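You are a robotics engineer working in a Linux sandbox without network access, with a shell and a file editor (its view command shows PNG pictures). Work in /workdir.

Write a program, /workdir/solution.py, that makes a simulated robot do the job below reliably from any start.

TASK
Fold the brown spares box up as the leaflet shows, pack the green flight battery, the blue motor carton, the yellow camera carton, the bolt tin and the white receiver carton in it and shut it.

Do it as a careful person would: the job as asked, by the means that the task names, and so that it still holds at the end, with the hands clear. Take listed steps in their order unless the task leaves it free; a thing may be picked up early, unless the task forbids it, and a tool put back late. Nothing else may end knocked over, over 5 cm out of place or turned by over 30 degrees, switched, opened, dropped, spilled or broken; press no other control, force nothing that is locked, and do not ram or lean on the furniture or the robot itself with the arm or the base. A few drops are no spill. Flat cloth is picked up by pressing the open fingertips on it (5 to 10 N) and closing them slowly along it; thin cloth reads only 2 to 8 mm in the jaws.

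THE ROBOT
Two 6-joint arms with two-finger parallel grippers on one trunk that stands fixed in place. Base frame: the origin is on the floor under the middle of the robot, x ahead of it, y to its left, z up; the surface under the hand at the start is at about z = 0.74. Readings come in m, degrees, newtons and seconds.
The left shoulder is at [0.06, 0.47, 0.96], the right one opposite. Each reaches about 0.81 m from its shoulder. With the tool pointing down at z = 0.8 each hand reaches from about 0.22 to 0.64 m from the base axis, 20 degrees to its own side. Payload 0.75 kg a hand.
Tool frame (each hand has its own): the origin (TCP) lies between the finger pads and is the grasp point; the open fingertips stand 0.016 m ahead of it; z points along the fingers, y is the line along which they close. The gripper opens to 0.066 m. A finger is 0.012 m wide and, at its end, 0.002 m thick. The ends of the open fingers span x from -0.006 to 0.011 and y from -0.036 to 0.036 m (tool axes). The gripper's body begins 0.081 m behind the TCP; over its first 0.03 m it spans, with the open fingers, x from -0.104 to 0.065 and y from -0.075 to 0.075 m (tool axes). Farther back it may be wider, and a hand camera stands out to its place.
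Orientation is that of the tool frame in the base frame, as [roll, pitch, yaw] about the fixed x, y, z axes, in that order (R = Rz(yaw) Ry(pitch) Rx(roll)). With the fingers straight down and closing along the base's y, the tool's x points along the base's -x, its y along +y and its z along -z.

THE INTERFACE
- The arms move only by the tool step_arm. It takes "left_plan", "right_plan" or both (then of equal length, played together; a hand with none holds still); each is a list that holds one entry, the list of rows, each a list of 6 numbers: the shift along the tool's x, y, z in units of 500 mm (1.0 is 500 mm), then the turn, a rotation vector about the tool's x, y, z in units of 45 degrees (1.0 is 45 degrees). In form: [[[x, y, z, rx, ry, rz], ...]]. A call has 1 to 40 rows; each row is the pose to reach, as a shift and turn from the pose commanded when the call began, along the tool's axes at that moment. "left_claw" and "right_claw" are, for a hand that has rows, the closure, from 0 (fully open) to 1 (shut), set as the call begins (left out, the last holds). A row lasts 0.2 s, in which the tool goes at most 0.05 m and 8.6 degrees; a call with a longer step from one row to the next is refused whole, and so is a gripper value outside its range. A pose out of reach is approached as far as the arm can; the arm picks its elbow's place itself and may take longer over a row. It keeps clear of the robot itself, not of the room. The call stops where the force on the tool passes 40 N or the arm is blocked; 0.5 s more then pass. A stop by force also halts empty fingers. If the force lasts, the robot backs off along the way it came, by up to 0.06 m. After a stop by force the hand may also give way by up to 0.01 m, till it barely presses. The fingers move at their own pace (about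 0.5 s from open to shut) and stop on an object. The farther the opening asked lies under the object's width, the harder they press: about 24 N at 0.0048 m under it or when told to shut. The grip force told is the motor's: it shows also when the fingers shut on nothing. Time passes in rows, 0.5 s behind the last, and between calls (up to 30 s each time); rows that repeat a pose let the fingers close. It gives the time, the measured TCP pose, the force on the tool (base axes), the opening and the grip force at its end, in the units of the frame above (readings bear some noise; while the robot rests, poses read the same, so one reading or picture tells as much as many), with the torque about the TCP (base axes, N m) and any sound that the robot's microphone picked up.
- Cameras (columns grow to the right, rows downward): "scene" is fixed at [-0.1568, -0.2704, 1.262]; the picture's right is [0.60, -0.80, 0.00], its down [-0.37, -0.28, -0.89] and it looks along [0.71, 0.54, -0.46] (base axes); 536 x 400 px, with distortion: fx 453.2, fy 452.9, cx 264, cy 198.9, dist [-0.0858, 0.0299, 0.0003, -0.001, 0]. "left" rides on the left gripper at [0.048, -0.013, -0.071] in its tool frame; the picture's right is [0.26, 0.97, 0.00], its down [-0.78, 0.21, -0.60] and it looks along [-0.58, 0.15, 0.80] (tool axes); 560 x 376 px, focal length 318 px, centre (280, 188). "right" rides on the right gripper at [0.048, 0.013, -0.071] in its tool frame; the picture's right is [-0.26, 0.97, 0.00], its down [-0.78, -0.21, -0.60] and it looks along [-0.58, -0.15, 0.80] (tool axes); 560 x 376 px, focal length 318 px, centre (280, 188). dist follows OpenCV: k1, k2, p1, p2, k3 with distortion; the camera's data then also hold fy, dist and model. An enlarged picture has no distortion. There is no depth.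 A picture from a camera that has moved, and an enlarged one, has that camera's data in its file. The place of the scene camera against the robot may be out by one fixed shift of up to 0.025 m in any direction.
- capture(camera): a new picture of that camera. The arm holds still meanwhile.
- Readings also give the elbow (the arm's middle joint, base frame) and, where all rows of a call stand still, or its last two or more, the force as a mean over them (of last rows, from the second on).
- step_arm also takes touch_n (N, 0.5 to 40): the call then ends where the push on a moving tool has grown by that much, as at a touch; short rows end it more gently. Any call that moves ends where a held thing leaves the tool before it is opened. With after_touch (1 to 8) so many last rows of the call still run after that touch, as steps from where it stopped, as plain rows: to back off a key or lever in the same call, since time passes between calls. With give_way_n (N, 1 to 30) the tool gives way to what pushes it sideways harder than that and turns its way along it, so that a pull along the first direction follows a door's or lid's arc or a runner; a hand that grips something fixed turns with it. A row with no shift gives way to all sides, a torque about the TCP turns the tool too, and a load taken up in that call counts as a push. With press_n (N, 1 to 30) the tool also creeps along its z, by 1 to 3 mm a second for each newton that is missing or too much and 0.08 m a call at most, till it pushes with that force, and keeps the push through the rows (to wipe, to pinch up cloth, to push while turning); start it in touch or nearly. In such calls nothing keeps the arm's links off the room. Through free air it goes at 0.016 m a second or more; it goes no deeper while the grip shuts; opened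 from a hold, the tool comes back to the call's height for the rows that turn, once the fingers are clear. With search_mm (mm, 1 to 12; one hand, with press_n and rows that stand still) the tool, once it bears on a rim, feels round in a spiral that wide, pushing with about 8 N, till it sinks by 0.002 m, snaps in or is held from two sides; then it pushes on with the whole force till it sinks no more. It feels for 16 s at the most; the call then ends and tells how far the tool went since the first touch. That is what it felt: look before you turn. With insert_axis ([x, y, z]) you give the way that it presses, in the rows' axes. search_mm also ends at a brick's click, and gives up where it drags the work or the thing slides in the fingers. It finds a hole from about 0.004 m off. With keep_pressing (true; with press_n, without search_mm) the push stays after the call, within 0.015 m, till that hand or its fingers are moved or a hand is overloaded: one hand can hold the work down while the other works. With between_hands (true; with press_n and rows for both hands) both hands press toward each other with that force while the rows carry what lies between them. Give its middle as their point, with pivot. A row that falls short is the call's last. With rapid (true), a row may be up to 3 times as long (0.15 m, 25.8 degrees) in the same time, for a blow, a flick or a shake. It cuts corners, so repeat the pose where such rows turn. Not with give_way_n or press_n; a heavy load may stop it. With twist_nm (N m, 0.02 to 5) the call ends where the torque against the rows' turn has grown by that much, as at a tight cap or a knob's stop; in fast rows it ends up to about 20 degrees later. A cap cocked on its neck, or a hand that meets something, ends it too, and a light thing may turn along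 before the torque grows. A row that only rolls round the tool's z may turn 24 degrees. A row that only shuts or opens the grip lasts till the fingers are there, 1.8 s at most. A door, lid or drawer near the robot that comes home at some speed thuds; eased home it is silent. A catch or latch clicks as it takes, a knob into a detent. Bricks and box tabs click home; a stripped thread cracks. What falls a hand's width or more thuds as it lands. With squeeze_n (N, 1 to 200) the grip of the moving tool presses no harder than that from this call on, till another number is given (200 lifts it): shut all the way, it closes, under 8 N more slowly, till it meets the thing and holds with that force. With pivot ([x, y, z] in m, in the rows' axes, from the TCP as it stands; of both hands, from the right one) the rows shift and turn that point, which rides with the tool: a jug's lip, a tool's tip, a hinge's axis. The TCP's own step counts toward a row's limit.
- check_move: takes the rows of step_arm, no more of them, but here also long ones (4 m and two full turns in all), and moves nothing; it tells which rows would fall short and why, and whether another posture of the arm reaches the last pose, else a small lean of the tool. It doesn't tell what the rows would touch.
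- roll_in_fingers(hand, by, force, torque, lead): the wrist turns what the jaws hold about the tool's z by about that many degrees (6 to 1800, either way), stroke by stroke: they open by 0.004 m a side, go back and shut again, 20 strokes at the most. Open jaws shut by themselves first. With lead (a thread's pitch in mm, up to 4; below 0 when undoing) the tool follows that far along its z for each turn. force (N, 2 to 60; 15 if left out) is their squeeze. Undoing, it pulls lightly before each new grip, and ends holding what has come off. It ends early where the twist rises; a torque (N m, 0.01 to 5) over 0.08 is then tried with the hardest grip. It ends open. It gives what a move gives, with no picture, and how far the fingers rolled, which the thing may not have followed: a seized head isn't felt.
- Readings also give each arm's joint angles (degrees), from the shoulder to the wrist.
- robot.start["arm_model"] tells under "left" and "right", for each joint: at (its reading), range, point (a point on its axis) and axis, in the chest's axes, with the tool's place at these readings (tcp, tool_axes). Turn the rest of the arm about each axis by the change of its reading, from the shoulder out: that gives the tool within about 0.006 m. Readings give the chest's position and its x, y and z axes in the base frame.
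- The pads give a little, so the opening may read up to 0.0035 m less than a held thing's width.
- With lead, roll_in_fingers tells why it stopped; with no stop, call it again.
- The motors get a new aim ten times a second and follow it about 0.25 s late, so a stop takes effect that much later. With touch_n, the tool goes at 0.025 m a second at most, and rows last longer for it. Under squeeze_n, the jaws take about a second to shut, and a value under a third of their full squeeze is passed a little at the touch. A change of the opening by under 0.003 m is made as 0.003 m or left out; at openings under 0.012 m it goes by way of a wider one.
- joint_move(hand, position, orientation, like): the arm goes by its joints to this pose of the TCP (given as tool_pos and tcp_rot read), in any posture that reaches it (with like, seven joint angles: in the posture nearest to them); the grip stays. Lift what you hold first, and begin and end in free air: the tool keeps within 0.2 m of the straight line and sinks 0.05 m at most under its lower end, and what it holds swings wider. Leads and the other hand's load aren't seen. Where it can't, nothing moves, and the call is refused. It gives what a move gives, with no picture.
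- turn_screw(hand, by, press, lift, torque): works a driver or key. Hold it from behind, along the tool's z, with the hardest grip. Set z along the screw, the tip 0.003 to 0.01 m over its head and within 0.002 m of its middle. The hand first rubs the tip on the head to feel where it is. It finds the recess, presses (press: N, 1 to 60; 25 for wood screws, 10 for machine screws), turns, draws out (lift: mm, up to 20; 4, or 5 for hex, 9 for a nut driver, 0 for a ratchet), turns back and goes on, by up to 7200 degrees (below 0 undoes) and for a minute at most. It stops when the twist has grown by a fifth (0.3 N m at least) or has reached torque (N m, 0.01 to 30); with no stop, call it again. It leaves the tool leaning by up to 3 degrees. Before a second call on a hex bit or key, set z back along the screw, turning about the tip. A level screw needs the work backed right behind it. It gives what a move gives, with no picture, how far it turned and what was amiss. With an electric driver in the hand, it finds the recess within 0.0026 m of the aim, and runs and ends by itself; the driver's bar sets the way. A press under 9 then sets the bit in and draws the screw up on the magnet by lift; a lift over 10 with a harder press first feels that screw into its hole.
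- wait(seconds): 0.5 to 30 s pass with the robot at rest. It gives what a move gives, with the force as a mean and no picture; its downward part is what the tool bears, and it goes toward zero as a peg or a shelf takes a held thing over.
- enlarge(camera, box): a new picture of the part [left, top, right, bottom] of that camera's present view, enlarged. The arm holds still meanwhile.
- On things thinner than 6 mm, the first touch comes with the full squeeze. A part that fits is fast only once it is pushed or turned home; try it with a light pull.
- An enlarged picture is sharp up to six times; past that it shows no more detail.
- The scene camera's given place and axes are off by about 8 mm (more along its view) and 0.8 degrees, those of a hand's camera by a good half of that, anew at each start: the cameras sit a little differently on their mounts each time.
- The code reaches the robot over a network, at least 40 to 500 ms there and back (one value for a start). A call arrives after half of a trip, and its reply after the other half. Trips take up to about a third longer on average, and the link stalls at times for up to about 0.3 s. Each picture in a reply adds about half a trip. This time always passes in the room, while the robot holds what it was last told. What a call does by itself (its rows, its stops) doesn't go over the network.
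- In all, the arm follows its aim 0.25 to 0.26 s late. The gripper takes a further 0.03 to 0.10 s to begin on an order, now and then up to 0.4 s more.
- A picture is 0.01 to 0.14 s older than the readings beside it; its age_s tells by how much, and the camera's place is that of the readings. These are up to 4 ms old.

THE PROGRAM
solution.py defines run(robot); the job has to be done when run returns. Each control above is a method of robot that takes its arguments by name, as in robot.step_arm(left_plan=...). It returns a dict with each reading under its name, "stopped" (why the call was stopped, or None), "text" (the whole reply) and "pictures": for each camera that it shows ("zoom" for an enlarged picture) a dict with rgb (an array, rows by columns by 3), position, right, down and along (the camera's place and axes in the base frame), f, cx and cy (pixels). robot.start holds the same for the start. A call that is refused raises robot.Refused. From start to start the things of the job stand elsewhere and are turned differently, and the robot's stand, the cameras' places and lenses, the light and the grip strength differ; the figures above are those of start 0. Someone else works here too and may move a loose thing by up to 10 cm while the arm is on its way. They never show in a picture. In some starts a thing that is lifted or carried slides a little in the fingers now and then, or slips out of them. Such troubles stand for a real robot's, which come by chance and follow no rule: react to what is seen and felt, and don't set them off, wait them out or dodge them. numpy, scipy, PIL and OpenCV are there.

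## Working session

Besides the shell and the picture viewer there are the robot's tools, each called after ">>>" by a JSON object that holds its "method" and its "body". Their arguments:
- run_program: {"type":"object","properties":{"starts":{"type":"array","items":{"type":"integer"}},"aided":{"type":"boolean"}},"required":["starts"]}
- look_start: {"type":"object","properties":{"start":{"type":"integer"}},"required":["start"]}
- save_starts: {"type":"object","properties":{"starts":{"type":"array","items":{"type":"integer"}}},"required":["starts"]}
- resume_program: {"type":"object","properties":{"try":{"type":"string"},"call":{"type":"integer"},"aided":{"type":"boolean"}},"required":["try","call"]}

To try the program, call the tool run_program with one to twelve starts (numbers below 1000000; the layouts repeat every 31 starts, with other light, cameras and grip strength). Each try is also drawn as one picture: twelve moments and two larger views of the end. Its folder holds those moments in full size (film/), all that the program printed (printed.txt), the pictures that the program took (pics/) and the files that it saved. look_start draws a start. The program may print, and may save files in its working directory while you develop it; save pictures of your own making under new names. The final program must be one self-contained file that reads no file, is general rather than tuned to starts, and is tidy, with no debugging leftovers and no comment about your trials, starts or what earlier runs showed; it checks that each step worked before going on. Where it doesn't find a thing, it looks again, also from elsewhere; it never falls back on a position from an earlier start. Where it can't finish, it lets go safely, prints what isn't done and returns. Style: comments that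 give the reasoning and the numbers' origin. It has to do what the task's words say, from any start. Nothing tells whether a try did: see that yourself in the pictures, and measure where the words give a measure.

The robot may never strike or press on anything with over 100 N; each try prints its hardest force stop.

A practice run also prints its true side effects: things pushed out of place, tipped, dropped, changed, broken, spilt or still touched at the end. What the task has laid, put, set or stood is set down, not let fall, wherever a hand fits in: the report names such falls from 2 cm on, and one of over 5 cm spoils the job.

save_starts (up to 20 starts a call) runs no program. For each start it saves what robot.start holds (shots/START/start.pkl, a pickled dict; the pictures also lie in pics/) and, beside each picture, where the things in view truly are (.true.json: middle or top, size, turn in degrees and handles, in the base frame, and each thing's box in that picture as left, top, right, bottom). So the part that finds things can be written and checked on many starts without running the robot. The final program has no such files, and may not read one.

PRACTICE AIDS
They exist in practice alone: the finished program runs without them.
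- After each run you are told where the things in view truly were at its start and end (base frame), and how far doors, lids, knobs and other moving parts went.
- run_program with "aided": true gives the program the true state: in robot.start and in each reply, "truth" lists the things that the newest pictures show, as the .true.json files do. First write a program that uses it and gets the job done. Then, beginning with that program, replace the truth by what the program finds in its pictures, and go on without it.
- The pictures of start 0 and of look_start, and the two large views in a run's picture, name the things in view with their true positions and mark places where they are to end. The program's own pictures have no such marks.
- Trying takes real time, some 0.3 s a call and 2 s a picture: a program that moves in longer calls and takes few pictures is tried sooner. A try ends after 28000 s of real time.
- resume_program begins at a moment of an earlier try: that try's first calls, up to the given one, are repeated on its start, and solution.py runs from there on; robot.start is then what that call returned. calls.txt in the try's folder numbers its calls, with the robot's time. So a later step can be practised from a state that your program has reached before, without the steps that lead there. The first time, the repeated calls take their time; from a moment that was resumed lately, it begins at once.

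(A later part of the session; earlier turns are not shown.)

```bash
cd /workdir; wc -l src/*.py; cat parts.txt
```

```text
  278 src/arm.py
  193 src/bench.py
   56 src/blank.py
   74 src/box.py
  452 src/fold.py
   91 src/goods.py
  134 src/kin.py
   34 src/lens.py
  110 src/pack.py
  164 src/see.py
   30 src/shut.py
   64 src/survey.py
  154 src/track.py
 1834 total
src/kin.py src/lens.py src/arm.py src/see.py src/box.py src/track.py src/goods.py src/bench.py src/survey.py src/fold.py
```

```bash
cd /workdir; cat src/fold.py
```

```text
from survey import *
# ---------------------------------------------------------------- creasing

INNER, MIDDLE, OUTER = -1, 0, 1


class Stance:
    """A hand that works across a crease: the jaws close at right angles to it.

    Places are in mm from the crease: x outward, z up. 'roll' tips the hand's top inward, about
    the crease. Free choices, made for the arm's sake: which finger is the outer one ('flip'),
    a lean about the line along which the jaws close, and the place along the crease."""

    def __init__(self, arm, frame, flip=1, lean=0, along=0):
        self.arm, self.frame, self.flip, self.lean, self.along = arm, frame, flip, lean, along

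    def tip(self, which, width):
        """The lowest point of that fingertip; its edge is 10 mm wide."""
        return finger(which * self.flip, width * MM) + X * 5 * MM * np.clip(-self.lean / 5, -1, 1)

    def at(self, which, x, z, roll, width):
        R = self.frame[:3, :3] @ spin(1, -np.radians(roll))
        R = tool(np.zeros(3), np.zeros(3), -R[:, 2], self.flip * R[:, 0])[:3, :3] @ spin(1, np.radians(self.lean))
        return pose(R, apply(self.frame, np.array([x, self.along, z]) * MM) - R @ self.tip(which, width))

    def where(self, which):
        """x and z of a fingertip, as the readings have it."""
        return apply(inv(self.frame) @ self.arm.now, self.tip(which, self.arm.width / MM))[::2] / MM

    def go(self, rig, key, step=0.012, **options):
        for _ in range(2):
            try:
                return rig.move(self.arm, self.at(*key), step=step, about=self.tip(key[0], key[4]), **options)
            except Slipped:  # card that slides on a finger ends the call early
                continue

    def lag(self, key):
        """How far (mm) the fingertip has stayed above its aim."""
        return self.where(key[0])[1] - key[2]


def stance(bench, name, keys, places=(0,), most_lean=30):
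    """The left hand's best stance at this crease for these poses, and how good it is."""
    options = [Stance(bench.rig.left, bench.box.crease(name), flip, lean, along) for flip in (1, -1)
               for lean in range(-most_lean, most_lean + 1, 10) for along in places]
    return bench.best(bench.rig.left, [(abs(s.lean) / 2 + abs(s.along) / 8, [s.at(*key) for key in keys], s) for s in options],
                      f"work at the {name}")


def polar(r, angle, out=0.0):
    """The point r mm up a panel that stands at this angle, 'out' mm off its outer side."""
    a = np.radians(angle)
    return r * np.cos(a) + out * np.sin(a), r * np.sin(a) - out * np.cos(a)


def sprung(angle):
    """Where a crease comes to rest after it was bent this far (measured on this card)."""
    return 0.6 * (angle - 13)


PRESS = 17  # N on the fingertip that holds the blank down


def bear(rig, st, which, x, z, roll, width, force=PRESS):
    """Set one fingertip down at x, z and press with it. Returns where the readings have it."""
    arm, tip = st.arm, st.tip(which, width)
    arm.press, arm.drag = 0, np.zeros(3)
    path = rig.trace(arm, [st.at(which, x, z + 4, roll, width), st.at(which, x, z, roll, width)], 0.005, tip)
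    rig.play({arm: path}, loaded=True, rest=0)
    arm.press, arm.press_at = force, tip
    rig.play({arm: [arm.aim]}, loaded=True, rest=0)
    return st.where(which)


class Rocker:
    """A hand whose inner fingertip pins the blank beside a crease while the hand rolls about that
    tip and the jaws move. Both jaws move alike, so the hand has to go along with them."""

    def __init__(self, bench, st, back, wide, height):
        self.rig, self.st, self.arm, self.roll = bench.rig, st, st.arm, 0.0
        rig = self.rig
        bench.travel(st.arm, st.at(INNER, -back, height + 40, 0, wide), OPEN)
        rig.move(st.arm, st.at(INNER, -back, height + 18, 0, wide), st.at(INNER, -back, height + 8, 0, wide),
                 step=0.015, width=wide * MM, squeeze_n=200)
        x, z = -back - 0.7 * (st.where(INNER)[0] + back), 0.0
        if height < 3:
            # The outer tip has to graze the table, which may end before the panel does. So both
            # tips feel the card, and the hand rolls till the outer one is the card's 3 mm lower.
            outer = bear(rig, st, OUTER, x + 0.6 * wide, 0, -4, wide, 8)[1]
            st.arm.press = 0
            st.go(rig, (OUTER, x + 0.6 * wide, 8, 0, wide), loaded=True, rest=0)
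            st.go(rig, (INNER, x, 8, 0, wide), loaded=True, rest=0)
            z = bear(rig, st, INNER, x, 0, 2, wide, 8)[1]
            self.roll = np.degrees((outer - 2.9 - z) / wide)
        self.x, self.z = bear(rig, st, INNER, x, z, self.roll, wide)

    @property
    def width(self):
        return self.arm.width / MM

    def to(self, roll, width, shut=0.0, squeeze=7, pace=3.5, press=PRESS):
        """Roll while the jaws go to 'width'; they are told to shut by 'shut' mm more. Under 8 N
        they close 2.8 mm in a row, and they open faster than the arm can follow."""
        st, arm = self.st, self.arm
        for _ in range(2):
            n = int(max(abs(roll - self.roll) / pace, (self.width - width) / 2.8)) + 1
            path = [arm.aim]
            for k in range(1, n + 1):
                w = width if width > self.width else self.width + (width - self.width) * k / n
                path.append(arm.solve(st.at(INNER, self.x, self.z, self.roll + (roll - self.roll) * k / n, w), path[-1]))
                if path[-1] is None:
                    raise Trouble(f"the {arm.side} hand cannot roll there")
            arm.press, arm.press_at = press, st.tip(INNER, width)
            # While the jaws squeeze, a pull inward moves their load from the pinning finger to the outer one.
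            arm.drag = -st.frame[:3, 0] * (0.33 if shut else 0)
            try:
                self.rig.play({arm: path[1:]}, {arm: (width - shut) * MM}, loaded=True, rest=0, squeeze_n=squeeze)
                self.roll = roll
                break
            except Slipped:  # the panel's edge has begun to slide on the finger, as it has to
                x, z = st.where(OUTER) - st.where(INNER)
                self.roll = np.degrees(np.arctan2(z, x))

    def leave(self):
        """Ease off and open in steps: a rolled hand that opens at once rams its lower fingertip into
        the table. The blank stays pinned until the panel has sprung back."""
        self.to(self.roll, min(self.width + 3, 66), squeeze=200, press=7)
        for _ in range(6):
            width = min(self.width + 8 / np.sin(np.radians(max(self.roll, 20))), 66)
            self.to(self.roll, width, squeeze=200, press=7)
            if width > 58:
                break
        self.arm.press = 0
        back = self.arm.goal @ pose(p=-Z * 0.025)
        self.rig.move(self.arm, back, shifted(back, Z * 0.04), step=0.015, rest=0)


def carried(length, back, up, roll):
    """The opening at this roll if the panel's edge sticks to the outer finger 'up' mm above the tip."""
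    a = np.radians(roll)
    along, across = back * np.cos(a), back * np.sin(a) + up
    return along + np.sqrt(max(length ** 2 - across ** 2, 0))


def peel(bench, st, length, back):
    """Raise a flat panel: the outer fingertip grips its 3 mm cut edge and carries it round."""
    hand = Rocker(bench, st, back, min(back + length + 7, 66), 0)
    level = hand.roll
    hand.to(level, back + length, 8, 11)
    hand.to(level + 4, hand.width, 8, 11, pace=1)
    hand.to(20, hand.width - 1, 7, 11)
    hand.to(42, hand.width - 3.5, 5, 9)
    hand.leave()
    return 48


def bend(bench, st, length, angle, limit):
    """Take a low panel on: it is carried by its edge, since that slides on the finger only when
    50 degrees steeper than the hand's roll. If it gets steep enough so, the closing jaws push it
    round the crease. Returns the angle that it aimed at."""
    edge, height = polar(length, angle, 1.5)
    back = 61.5 - edge
    hand = Rocker(bench, st, back, 66, height)
    hand.to(0, back + edge, 5)
    for roll in (22, 44):
        hand.to(roll, max(carried(length, back, height - 3, roll), hand.width - 10), 3)
    most = 44 + np.degrees(np.arcsin(min((0.7 * back + height - 3) / length, 1)))
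    if most > 86:
        most = min(limit, 128)
        width = back * np.sin(np.radians(most - 5)) / np.sin(np.radians(most - 49))
        while hand.width > width + 2:
            before, step = hand.width, min(12, hand.width - width)
            hand.to(44, before - step)
            if hand.width > before - 0.4 * step:
                break
    hand.leave()
    return most


def fold_over(bench, name, length, most):
    """Take a standing panel by its faces and turn it about its crease. The hand can follow it to
    135 degrees; from there the upper fingertip presses it on."""
    rig, arm, angle = bench.rig, bench.rig.left, bench.box.angle[name]
    start, rest = max(angle, 78), sprung(most) + 3
    askew = np.radians(start - angle)

    def held(a, r=length - 11):
        return MIDDLE, *polar(r, a), a - 90, 3

    def pushed(a):
        return OUTER, *polar(length - 11, a, 1.5), 45, 12

    st = stance(bench, name, [held(start, length + 35), held(start), held(110), held(135)], (0, 25, -25))[0]
    bench.travel(arm, st.at(*held(start, length + 35)), (24 + 2 * length * np.sin(askew)) * MM)
    st.go(rig, held(start, length * np.cos(askew) - 11), 0.015)
    rig.grip(arm, 0, rows=4, squeeze_n=200)
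    if arm.width < 1 * MM:
        raise Trouble("it is not between the jaws")
    rig.move(arm, *[st.at(*held(a)) for a in np.linspace(start, min(most, 135), 7)], step=0.014)
    if most > 137:
        # At 137 degrees the roots of a side's ears meet the floor; each degree more takes 2 N.
        for a, force in ((137, 2), (144, 11), (148, 17), (152, 22), (155, 26)):
            arm.press, arm.press_at, arm.drag = force, st.tip(OUTER, 12), -st.frame[:3, 0] * 0.3
            st.go(rig, pushed(a), 0.005, width=12 * MM, loaded=True)
            if np.linalg.norm(arm.force) > 28:  # the robot stops at 40 N
                break
        arm.press = 0
        st.go(rig, pushed(135), 0.005, loaded=True, rest=0)
        st.go(rig, held(135), 0.005, width=0, loaded=True)
    rig.move(arm, *[st.at(*held(a)) for a in np.linspace(min(most, 135), rest, 5)], step=0.014)
    rig.grip(arm, 24 * MM, rows=1)
    st.go(rig, held(rest, length + 35), 0.02, rest=0)
    return most


# For each kind of panel: its length and the pin's place behind the crease for the first lift (mm), the
# angle at which it has to rest at the least, and how far it is bent for that. The sides must stand
# upright, or their ears prop the inner wall. Wings and flap are left short: their spring holds the lid.
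CREASING = {"side": (51.5, 8, 77, 150), "wing": (43, 8, 58, 125), "flap": (44, 8, 68, 132), "top": (57.3, 3.5, 50, 116)}
ROCKING = [(INNER, -10, 0, 0, 66), (INNER, -10, 0, 44, 50), (INNER, -30, 0, 0, 66), (INNER, -30, 0, 44, 25), (INNER, -20, 80, 0, 66)]


def crease(bench, name):
    """Card springs back by almost half, and the jaws span little more than a panel, so the panel
    is taken up in three or four goes, with a look after each."""
    length, back, least, most = CREASING[name.split()[-1]]
    point = apply(PANELS[name].crease, -X * 0.03) / MM

    def stands():
        return bench.track(point, {name: (0, 93)})[name] >= least

    def go():
        angle = bench.box.angle[name]
        if angle > 52:
            reached = fold_over(bench, name, length, most)
        else:
            st = stance(bench, name, ROCKING, (0, 25, -25))[0]
            reached = peel(bench, st, length, back) if angle < 8 else bend(bench, st, length, angle, most)
        bench.box = bench.box.bent({name: sprung(reached)})

    bench.track(point)
    bench.until(stands, go, f"fold the {name} up", 10)


# ---------------------------------------------------------------- moving the box

def berth(bench, y, extra, name):
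    """A way to the best place for the box; none if it is well where it is. Near x = 0.42, with the
    lid to the right, the left arm reaches every crease. 'extra' are points (mm) where the fingers will
    need room. Where the table is crowded, the crease that comes next, 'name', goes first: the hand
    has to pin it on the table and within 0.52 m of the shoulder, also when rolled inward."""
    box, ground = bench.box, bench.ground
    skin = np.vstack(Box(np.eye(4), box.angle).slabs())[::2]
    needed = np.vstack([skin, np.pad(extra, ((0, 0), (0, 1))) * MM])
    now = np.r_[box.place[:2, 3], np.degrees(heading_of(box.place)) % 360]

    def place(p):
        return on_table(p[0], p[1], np.radians(p[2]), box.place[2, 3])

    def crowding(p, points):
        points = apply(place(p), points)
        return max(0.012 - min(ground.at(ground.to_things, points).min(), points[:, 0].min() - 0.13), 0) / MM

    def cost(p):
        work = apply(place(p) @ PANELS[name].crease, np.outer([-0.008, -0.12], X))[:, :2]
        far = np.linalg.norm(work - bench.rig.left.chain.shoulder[:2], axis=1).max() - 0.52
        misses = np.r_[(p - [0.42, y, 178]) / [0.015, 0.07, 7], max(far, 0) / 0.02, max(ground.EDGE + 0.005 - work[0, 0], 0) / 0.005]
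        return np.sum(misses ** 2) + crowding(p, needed) / 3

    goal = min((np.array([x, v, a]) for x in np.arange(0.39, 0.48, 0.01) for v in np.arange(0.1, 0.47, 0.01)
                for a in range(158, 191, 4)), key=cost)
    if cost(now) < cost(goal) + 0.8:
        return []
    t = np.linspace(0, 1, 17)[:, None]
    ways = [(np.hypot(dx, dy) * 50 + abs(goal[2] + turn - now[2]) / 30, now + t * (goal + [0, 0, turn] - now) + np.sin(np.pi * t) * [dx, dy, 0])
            for dx in np.arange(-0.12, 0.1, 0.03) for dy in np.arange(-0.09, 0.1, 0.03) for turn in (-360, 0, 360)]
    return [place(p) for p in min(ways, key=lambda way: way[0] + sum(crowding(p, skin) for p in way[1]) / 4)[1]]


def wall_grips(bench, name):
    """Grips from above on a standing wall: (cost, pose in the box's axes)."""
    frame = inv(bench.box.place) @ bench.box.crease(name)
    return [(abs(lean) / 4, Stance(bench.rig.left, frame, flip, lean).at(MIDDLE, -3.2 if name == "front wall" else 1, 16, 0, 30))
            for flip in (1, -1) for lean in range(-40, 41, 10)]


def carry_by_wall(bench, poses):
    """Take the wall at the first pose, go through the others and let go."""
    rig, arm = bench.rig, bench.rig.left
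    bench.travel(arm, shifted(poses[0], Z * 0.06), 36 * MM)
    rig.move(arm, poses[0], step=0.015, rest=0)
    rig.grip(arm, 0, rows=4, squeeze_n=200)
    if not 0.001 < arm.width < 0.014:
        raise Trouble("the wall is not between the jaws")
    rig.move(arm, *poses[1:], step=0.014)
    rig.grip(arm, 30 * MM, rows=2)
    rig.move(arm, shifted(poses[-1], Z * 0.06), step=0.02, rest=0)


def slide(bench, wall, *needs):
    """Slide the box to its berth by a standing wall, with a new grip where the wrist runs out."""
    def go():
        way = berth(bench, *needs)
        for end in (17, 12, 8, 4):
            options = [(cost, [shifted(way[0] @ G, Z * 0.06)] + [B @ G for B in way[:end]], G) for cost, G in wall_grips(bench, wall)]
            if max(ease(bench.rig.left, poses) for _, poses, _ in options) > 0:
                break
        G = bench.best(bench.rig.left, options, f"take the {wall}", 30 * MM)[0]
        carry_by_wall(bench, [B @ G for B in way[:end]])
        bench.box = Box(way[end - 1], bench.box.angle)

    def there():
        bench.track((0, 30, 0), {wall: (60, 93)} if "side" in wall else None)
        return not berth(bench, *needs)

    if berth(bench, *needs):
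        bench.until(there, go, "slide the box within reach", 5)


def pin(bench):
    """The right hand holds the lid down with both open fingertips, so that the blank cannot slide."""
    rig, arm = bench.rig, bench.rig.right
    if arm.pinning:
        return
    options = []
    for x, y in ((0, 335), (0, 295), (0, 255), (40, 335), (-40, 335)):
        point = apply(bench.box.place, np.array([x, y, 2]) * MM)
        out = unit((point - arm.chain.shoulder) * [1, 1, 0])
        for lean in range(0, 51, 10):
            for flip in (1, -1):
                T = tool(TIP + X * 5 * MM * flip * (lean > 0), point, rot(np.cross(out, Z), lean) @ -Z, flip * np.cross(Z, out))
                options.append((lean / 5 + (335 - y + abs(x)) / 20, [shifted(T, Z * 0.06), T], T))
    T = bench.best(arm, options, "hold the lid down")[0]
    bench.travel(arm, shifted(T, Z * 0.06), OPEN)
    rig.move(arm, shifted(T, Z * 0.01), step=0.02, rest=0)
    rig.move(arm, T, step=0.005, rest=0)
    arm.press, arm.press_at, arm.drag, arm.pinning = 14, TIP, np.zeros(3), True
    rig.play({arm: [arm.aim]}, loaded=True)


def unpin(bench):
    arm = bench.rig.right
    if arm.pinning:
        arm.press, arm.pinning = 0, False
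        bench.rig.move(arm, shifted(arm.goal, Z * 0.01), shifted(arm.goal, Z * 0.06), step=0.015, loaded=True)
    bench.travel(arm, PARK)


# ---------------------------------------------------------------- ears and walls

def holding(box, name, point, toward, flip, lean):
    """The tool pose that pinches this point of a panel (mm on the flat blank), with the fingers
    pointing 'toward' along the panel and leaning in its plane."""
    along = spin(2, np.radians(lean)) @ np.r_[toward, 0.0]
    return box.frame(name) @ tool(TIP, np.r_[np.array(point) * MM, CARD / 2], along, flip * Z)


def fold_ear(bench, name):
    """A push on an ear only slides the light blank, so the jaws take the ear and turn it, far enough
    for it to rest nearly square."""
    rig, arm, side, most = bench.rig, bench.rig.left, PANELS[name].parent, 160
    sx, sy = np.sign(PANELS[name].crease[:2, 3])

    def look():
        # Seen from the box's middle, an ear that is not in stands out against the table.
        return bench.track((sx * 80, sy * 80, 0), {side: (70, 93), name: (-18, 90)}, (-0.35 * sx, 0, 0))[name] > 50

    def go():
        pin(bench)
        look()
        box = bench.box
        start, wall = box.angle[name], (box.angle[side] + 88) / 2

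        def poses(flip, lean):
            def at(ear, height=130):
                return holding(box.bent({name: ear, side: wall}), name, (sx * height, sy * 128), (-sx, 0), flip, lean)
            return ([at(start, 180)] + [at(a) for a in np.linspace(start, most, 12)]
                    + [at(a) for a in np.linspace(most, sprung(most), 6)] + [at(sprung(most), 180)])

        above, held, *turn, away = bench.best(arm, [(abs(a) / 3, poses(f, a), poses(f, a)) for f in (1, -1) for a in range(-30, 31, 10)],
                                              f"take the {name}", 30 * MM)[0]
        bench.travel(arm, above, 30 * MM)
        rig.move(arm, held, step=0.015, rest=0)
        rig.grip(arm, 0, squeeze_n=10)
        if arm.width < 1 * MM:
            raise Trouble("it is not between the jaws")
        rig.move(arm, *turn, step=0.016)
        rig.grip(arm, 24 * MM, rows=1, squeeze_n=200)
        rig.move(arm, away, step=0.02, rest=0)
        bench.box = box.bent({name: sprung(most)})

    bench.until(look, go, f"turn the {name} in")


def raise_front(bench):
    """Take the standing inner wall and carry the front wall up by it. A push would only lift the blank."""
    rig, arm, box = bench.rig, bench.rig.left, bench.box
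    front, top, rest = max(box.angle["front wall"], 0), box.angle["wall top"], sprung(92)
    start = max(top, 65 - front)

    def poses(flip, lean):
        def at(front, top, reach=184):
            return holding(box.bent({"front wall": front, "wall top": top}), "inner wall", (0, -reach), (0, 1), flip, lean)
        return ([at(front, start, 235), at(front, start)] + [shifted(at(a, 62), -Z * 2 * MM) for a in np.linspace(front, 92, 8)]
                + [at(a, top) for a in (75, 60, rest)] + [at(rest, top, 225)])

    above, held, *turn, away = bench.best(arm, [(abs(a) / 4, poses(f, a), poses(f, a)) for f in (1, -1) for a in range(-30, 31, 10)],
                                          "take the inner wall", 30 * MM)[0]
    bench.travel(arm, above, 50 * MM)
    rig.move(arm, held, step=0.015, rest=0)
    rig.grip(arm, 0, rows=4, squeeze_n=200)
    if arm.width < 1 * MM:
        raise Trouble("it is not between the jaws")
    rig.move(arm, *turn, step=0.014)
    rig.grip(arm, 30 * MM, rows=1)
    rig.move(arm, away, step=0.02, rest=0)
    bench.box = box.bent({"front wall": rest})


LOCKED = {"front wall": 89.5, "wall top": 85, "inner wall": 95, "left side": 89, "right side": 89,
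          "left front ear": 90, "right front ear": 90}


def roll_over(bench):
    """The open jaws push the front wall upright and sink over it like a fork, with the inner fingertip
    on the inner wall's arc. For the last 20 degrees the tabs scrape along the floor, which takes the
    jaws' whole force at the wall's very edge. True if the tabs were heard to click into their slots."""
    rig = bench.rig
    fork = [(OUTER, *key) for key in ((-1, 36, -38, 48), (0.5, 33.5, -33, 47), (0.5, 31.5, -28, 46), (1, 29.5, -25, 45.5), (1, 28, -22, 45),
                                      (1.5, 25, -16, 42), (1.5, 22, -10, 39), (1.5, 18, -4, 35), (1.5, 12, 0, 30), (1.5, 4, 3, 27))]
    start = (OUTER, 95, 36, -38, 48)
    st = stance(bench, "front wall", [start] + fork[::3], most_lean=10)[0]
    bench.travel(st.arm, shifted(st.at(*start), Z * 0.04), 48 * MM)
    st.go(rig, start, 0.015, rest=0, squeeze_n=200)
    for key in fork:
        st.go(rig, key, 0.008 if key is fork[0] else 0.004, width=key[4] * MM, loaded=True)
        for roll in (-5, 0) * 4:  # rocking lets the ears slide back to the front wall
            if st.lag(key) < 4:
                break
            st.go(rig, (*key[:3], key[3] + roll, key[4]), 0.004, loaded=True)
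    rig.text = ""
    for _ in range(4):
        for roll in (0, -6, 4):
            st.go(rig, (OUTER, 1.5, 3.5, roll, max(st.arm.width / MM - 8, 9)), 0.004, width=0, loaded=True)
        if st.arm.width < 10 * MM:
            st.go(rig, (OUTER, 3, 3.5, 0, 13), 0.004, width=13 * MM, loaded=True, rest=3)
        if "click" in rig.text:
            break
    rig.grip(st.arm, 30 * MM if "click" in rig.text else OPEN, rows=2)
    st.go(rig, (MIDDLE, -3, 90, 0, 30), 0.015)
    bench.box = bench.box.bent(LOCKED)
    return "click" in rig.text
```

```bash
cd /workdir; grep -n "def crease_it" -A60 runs/048_start6/solution.py | head -120; grep -n "class Rocker" -A110 runs/048_start6/solution.py | head -170
```

```text
1029:def crease_it(rig,name,length,goal,most,leans=(0,5,-5,10,-10,15,-15,20,-20),arms=None):
1030-    CUR['name']=name; rig.call('capture',camera='scene')
1031-    st,e=best_stance(arms or [rig.left],crease_true(rig,name),KEYS,leans=leans); say('==',name,st.flip,st.lean,round(e)); L=st.arm
1032-    rig.swing(L,L.solve(st.at(-1,-10,90,0,66)),width=OPEN); rig.look(L); fails=0
1033-    for i in range(CUR.get('ops',5)):
1034-        st.frame=crease_true(rig,name); a=ang(rig,name)
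1035-        if a>goal: break
1036-        try:
1037-            if a<5: peel(rig,st,length)
1038-            else: bend(rig,st,length,a,most if a>62 else min(most,136))
1039-        except Stopped:
1040-            note(rig,st,'stopped'); rig.grip(L,OPEN,rows=1,squeeze_n=200); rig.move(L,shifted(L.now,Z*.03))
1041-        rig.look(L); trail(rig,name); fails+=ang(rig,name)<a+5
1042-        if fails>1: raise SystemExit
1043-    rig.move(L,st.at(-1,-10,90,0,66))
1044-
1045-
1046-def run(robot):
1047-    rig,x=restore(robot,'/workdir/runs/047_start6/ck_e.pkl'); CUR['corr']=x['corr']; rig.scene=x['scene']; L,R=rig.arms
1048-    crease_it(rig,'inner wall',54,55,135); checkpoint('i',rig,**x)
1049-    rig.call('capture',camera='scene'); pin(rig,R,apply(box_true(rig).place,[0,.335,.002])); rig.call('capture',camera='scene'); rig.look(L)
1050-    raise_front(rig,L,box_true(rig)); report(rig,'raised',pic=True); checkpoint('u',rig,**x)
1051-    roll_over(rig,L,box_true(rig)); report(rig,'rolled',pic=True); checkpoint('f',rig,**x); snap(rig,'end',box_true(rig).place[:3,3]+[0,.09,.03],45)
741:class Rocker:
742-    """A hand whose inner fingertip pins the blank beside a crease while the hand rolls about that
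743-    tip and the jaws move. Both jaws move alike, so the hand has to go along with them."""
744-
745-    def __init__(self, rig, st, back, wide, height):
746-        self.rig, self.st, self.arm, self.roll = rig, st, st.arm, 0.0
747-        flat = height < 3
748-        if st.arm.lost:
749-            rig.jump(st.arm, st.arm.solve(st.at(st.INNER, -back, height + 55, 0, wide), st.arm.q))
750-        rig.move(st.arm, st.at(st.INNER, -back, height + 18, 0, wide), st.at(st.INNER, -back, height + 8, 0, wide),
751-                 step=0.015, width=wide * MM, squeeze_n=200)
752-        x, z = -back - 0.7 * (st.where(st.INNER)[0] + back), 0.0
753-        if flat:  # feel the card and the table, so that the outer tip just grazes the table
754-            z = bear(rig, st, st.INNER, x, 0, 0, wide, 8)[1]
755-            table = bear(rig, st, st.OUTER, x + wide, z - 3, -5, wide, 8)[1]
756-            self.roll = np.degrees((table + 0.1 - z) / wide)
757-        self.x, self.z = bear(rig, st, st.INNER, x, z, self.roll, wide)
758-        note(rig, st, f"down {self.roll:.1f}")
759-
760-    @property
761-    def width(self):
762-        return self.arm.width / MM
763-
764-    def to(self, roll, width, shut=0.0, squeeze=7, pace=3.5, press=PRESS):
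765-        """Roll while the jaws go to 'width'; they are told to shut by 'shut' mm more. Under 8 N
766-        they close 2.8 mm in a row, and they open faster than the arm can follow."""
767-        st, arm = self.st, self.arm
768-        for _ in range(2):
769-            n = int(max(abs(roll - self.roll) / pace, (self.width - width) / 2.8)) + 1
770-            path = [arm.aim]
771-            for k in range(1, n + 1):
772-                w = width if width > self.width else self.width + (width - self.width) * k / n
773-                path.append(arm.solve(st.at(st.INNER, self.x, self.z, self.roll + (roll - self.roll) * k / n, w), path[-1]))
774-                if path[-1] is None:
775-                    raise Trouble(f"the {arm.side} hand cannot roll there")
776-            arm.press, arm.press_at = press, st.tip(st.INNER, width)
777-            # While the jaws squeeze, a pull inward moves their load from the pinning finger to the outer one.
778-            arm.drag = -st.frame[:3, 0] * (0.33 if shut else 0)
779-            try:
780-                self.rig.play({arm: path[1:]}, {arm: (width - shut) * MM}, loaded=True, rest=0, squeeze_n=squeeze)
781-                self.roll = roll
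782-                break
783-            except Slipped:  # the panel's edge has begun to slide on the finger, as it has to
784-                x, z = st.where(st.OUTER) - st.where(st.INNER)
785-                self.roll = np.degrees(np.arctan2(z, x))
786-        note(self.rig, st, f"{roll:.0f}/{width:.0f}")
787-
788-    def leave(self, steep):
789-        """Open in steps: a rolled hand that opens at once rams its lower fingertip into the table.
790-        The blank stays pinned until the panel has sprung back. A steep panel needs the hand rolled
791-        back to get free; a low one would be dragged down by that."""
792-        for _ in range(5):
793-            width = min(self.width + min(9 / max(np.sin(np.radians(self.roll)), 0.1), 22), 66)
794-            self.to(min(self.roll, 74 - width) if steep else self.roll, width, squeeze=200, pace=8, press=10)
795-            if width > 62:
796-                break
797-        self.arm.press = 0
798-        self.rig.move(self.arm, self.arm.goal @ pose(p=-Z * 0.025), step=0.015, rest=0)
799-        note(self.rig, self.st, "left")
800-
801-
802-def sprung(angle):
803-    """Where a crease comes to rest after it was bent this far."""
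804-    return 0.6 * (angle - 13)
805-
806-
807-def carried(length, back, up, roll):
808-    """The opening at this roll if the panel's edge sticks to the outer finger 'up' mm above the tip."""
809-    a = np.radians(roll)
810-    along, across = back * np.cos(a), back * np.sin(a) + up
811-    return along + np.sqrt(max(length ** 2 - across ** 2, 0))
812-
813-
814-def peel(rig, st, length):
815-    """Raise a flat panel: the outer fingertip grips its 3 mm cut edge and carries it round."""
816-    back = min(8, 59.5 - length)
817-    hand = Rocker(rig, st, back, min(back + length + 7, 66), 0)
818-    level = hand.roll
819-    hand.to(level, back + length, 8, 11)
820-    hand.to(level + 4, hand.width, 8, 11, pace=1)
821-    hand.to(20, hand.width - 1, 7, 11)
822-    hand.to(42, hand.width - 3.5, 5, 9)
823-    hand.leave(False)
824-
825-
826-def bend(rig, st, length, angle, most):
827-    """Take a panel that stands off the table on to 'most' degrees. A low one is first carried by
828-    its edge, since it slides on the finger only when 50 degrees steeper than the hand's roll.
829-    Then the outer tip pushes it round the crease."""
830-    edge, height = polar(length, angle, 1.5)
831-    back = min(61.5 - edge, length + 4)
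832-    hand = Rocker(rig, st, back, 66, height)
833-    r = 0.62 * back
834-    ways = [np.add(polar(r, a, 1.5), (back, -3)) for a in np.linspace(90, most, 2 + int((most - 90) / 30))]
835-    ways = [(np.degrees(np.arctan2(v, u)), np.hypot(u, v)) for u, v in ways]
836-    if angle < 55:
837-        hand.to(0, back + edge, 5)
838-        for roll in (24, 48):
839-            hand.to(roll, max(carried(length, back, height - 3, roll), hand.width - 10), 3)
840-        steeper = np.degrees(np.arcsin(min((0.74 * back + height - 3) / length, 1)))
841-        if steeper < 42:
842-            ways, most = [], 48 + steeper
843-        else:
844-            ways = [(44, back * np.sin(np.radians(most - 5)) / np.sin(np.radians(most - 49)))]
845-    for roll, width in ways:
846-        while hand.width > width + 2:
847-            before = hand.width
848-            share = min(1, 12 / (before - width))
849-            hand.to(hand.roll + (roll - hand.roll) * share, before + (width - before) * share)
850-            if hand.width > before - 0.4 * share * (before - width):
851-                break
```

```bash
cd /workdir; ls runs/048_start6 runs/047_start6 runs/078_start24; W=150 ./lg 048 6 2>/dev/null | head -60; cat lg dt
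```

```text
runs/047_start6:
calls.txt
ck_e.pkl
detail.txt
film
film.png
log.txt
pics
printed.txt
solution.py

runs/048_start6:
calls.txt
ck_i.pkl
ck_u.pkl
detail.txt
film
film.png
log.txt
pics
printed.txt
s_266_up.png
s_269_z.png
solution.py

runs/078_start24:
calls.txt
ck_f.pkl
ck_i.pkl
ck_u.pkl
detail.txt
film
film.png
log.txt
pics
printed.txt
rf_0248.pkl
rf_0269.pkl
rf_0283.pkl
rf_0297.pkl
rf_0311.pkl
rf_0325.pkl
rf_0339.pkl
rf_0353.pkl
rf_0373.pkl
rf_0383.pkl
rf_0429.pkl
solution.py
== inner wall 1 0 20
[195 343s] inner wall [0.9, 1.0, 5.4, 25.8, 47.7, 11.5, 11.5]: IW=4 LFE=78 LS=84 RFE=78 RS=82 WT=8 box 460,372,2 166.0
 STOP 201 row 7 (left hand): the held thing left the tool; the comman
[205 357s] inner wall [11.5, 11.8, 38.9, 65.5, 24.4, 24.4]: IW=7 LFE=78 RFE=78 WT=18 box 456,356,10 167.0 t2
 STOP 212 row 7 (left hand): the held thing left the tool; the comman
[216 373s] inner wall [24.3, 24.8, 55.7, 84.1, 38.3, 38.3]: FW=-2 IW=9 LFE=119 LS=82 RFE=78 WT=29 box 437,344,9 170.0 t2
[231 395s] inner wall [38.0, 38.6, 68.9, 105.0, 120.8, 132.3, 117.3, 94.9, 61.8, 52.5, 52.5]: IW=8 LFE=78 RFE=77 WT=44 box 424,347,2 172.0
[243 412s] inner wall [52.5, 53.1, 92.8, 127.0, 133.3, 116.1, 93.5, 77.1, 77.1]: IW=10 LFE=78 RFE=78 WT=67 box 425,347,2 172.0
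CHECKPOINT i 244
[254 425s] held 68 [-1, 0, 95] w=2.0 F=[3. 2. 8.] tip=[ -0.2 -153.2 40.6]: IW=11 LFE=78 RFE=78 WT=67 box 426,349,2 172.0
[255 430s] most w=2.0 F=[-5. 10. 5.] tip=[ -2.3 -53.9 68.6]: FW=86 IW=8 LFE=101 LS=79 RFE=99 RS=80 WT=64 box 426,349,2 172.0
[256 432s] back w=2.0 F=[11. -5. -5.] tip=[ -2.1 -101.9 72.8]: FW=46 IW=10 LFE=78 LS=80 RFE=78 WT=71 box 426,349,2 172.0
[259 435s] raised: FW=42 IW=10 LFE=78 LS=80 RFE=78 WT=68 box 426,349,2 172.0
CHECKPOINT u 259
[262 441s] x 45 w=46.0 F=[12. 6. -5.] tip=[ -0.1 -119.2 55.8]: FW=51 IW=10 LFE=79 RFE=79 WT=72 box 426,350,2 172.0
[263 443s] x 30 w=46.0 F=[11. 6. -5.] tip=[ -0.9 -104.6 55.3]: FW=56 IW=10 LFE=80 RFE=80 WT=79 box 426,350,2 172.0
[264 444s] x 15 w=46.0 F=[8. 9. 2.] tip=[ -0.7 -93.8 58.8]: FW=65 IW=11 LFE=83 LS=78 RFE=83 WT=73 box 426,350,1 172.0
[265 445s] x 1 w=45.6 F=[8. 7. 4.] tip=[ -2.3 -80.1 63.1]: FW=82 IW=10 LFE=94 LS=78 RFE=94 RS=78 WT=60 box 426,349,1 172.0
[267 448s] z 40 w=37.8 F=[7. 3. 8.] tip=[ -3.8 -75.7 55.5]: FW=87 IW=14 LFE=104 LS=82 RFE=105 RS=82 WT=69 box 426,349,1 172.0
[268 450s] z 38 w=33.5 F=[-0. 2. 15.] tip=[ -4.1 -77.9 50.5]: FW=86 IW=14 LFE=99 LS=89 RFE=100 RS=89 WT=85 box 426,349,1 172.0
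[270 451s] z 30 w=29.6 F=[-12. 5. 36.] tip=[ -4.4 -84. 49.4]: FW=82 IW=14 LFE=92 LS=90 RFE=92 RS=90 WT=91 box 426,349,1 172.0
 STOP 271 row 2 (left hand): the force on the tool passed its limit a
#!/bin/bash
# lg run start [from] [to]
sed 's/np.float64//g; s/  */ /g; s/stopped in //; s/the force on the tool passed its limit at//; s/(the readings.*//' /workdir/runs/$1_start$2/log.txt | cut -c1-${W:-150} | sed -n "${3:-1},${4:-\$}p"
#!/bin/bash
# dt run start [pattern]
grep -E "${3:-.}" /workdir/runs/$1_start$2/detail.txt | sed 's/  */ /g; s/\[ /[/g; s/ \]/]/g; s/move<//; s/tips //; s/stopped in //; s/the force on the tool passed its limit at//; s/(the readings.*//' | cut -c1-${W:-170}
```

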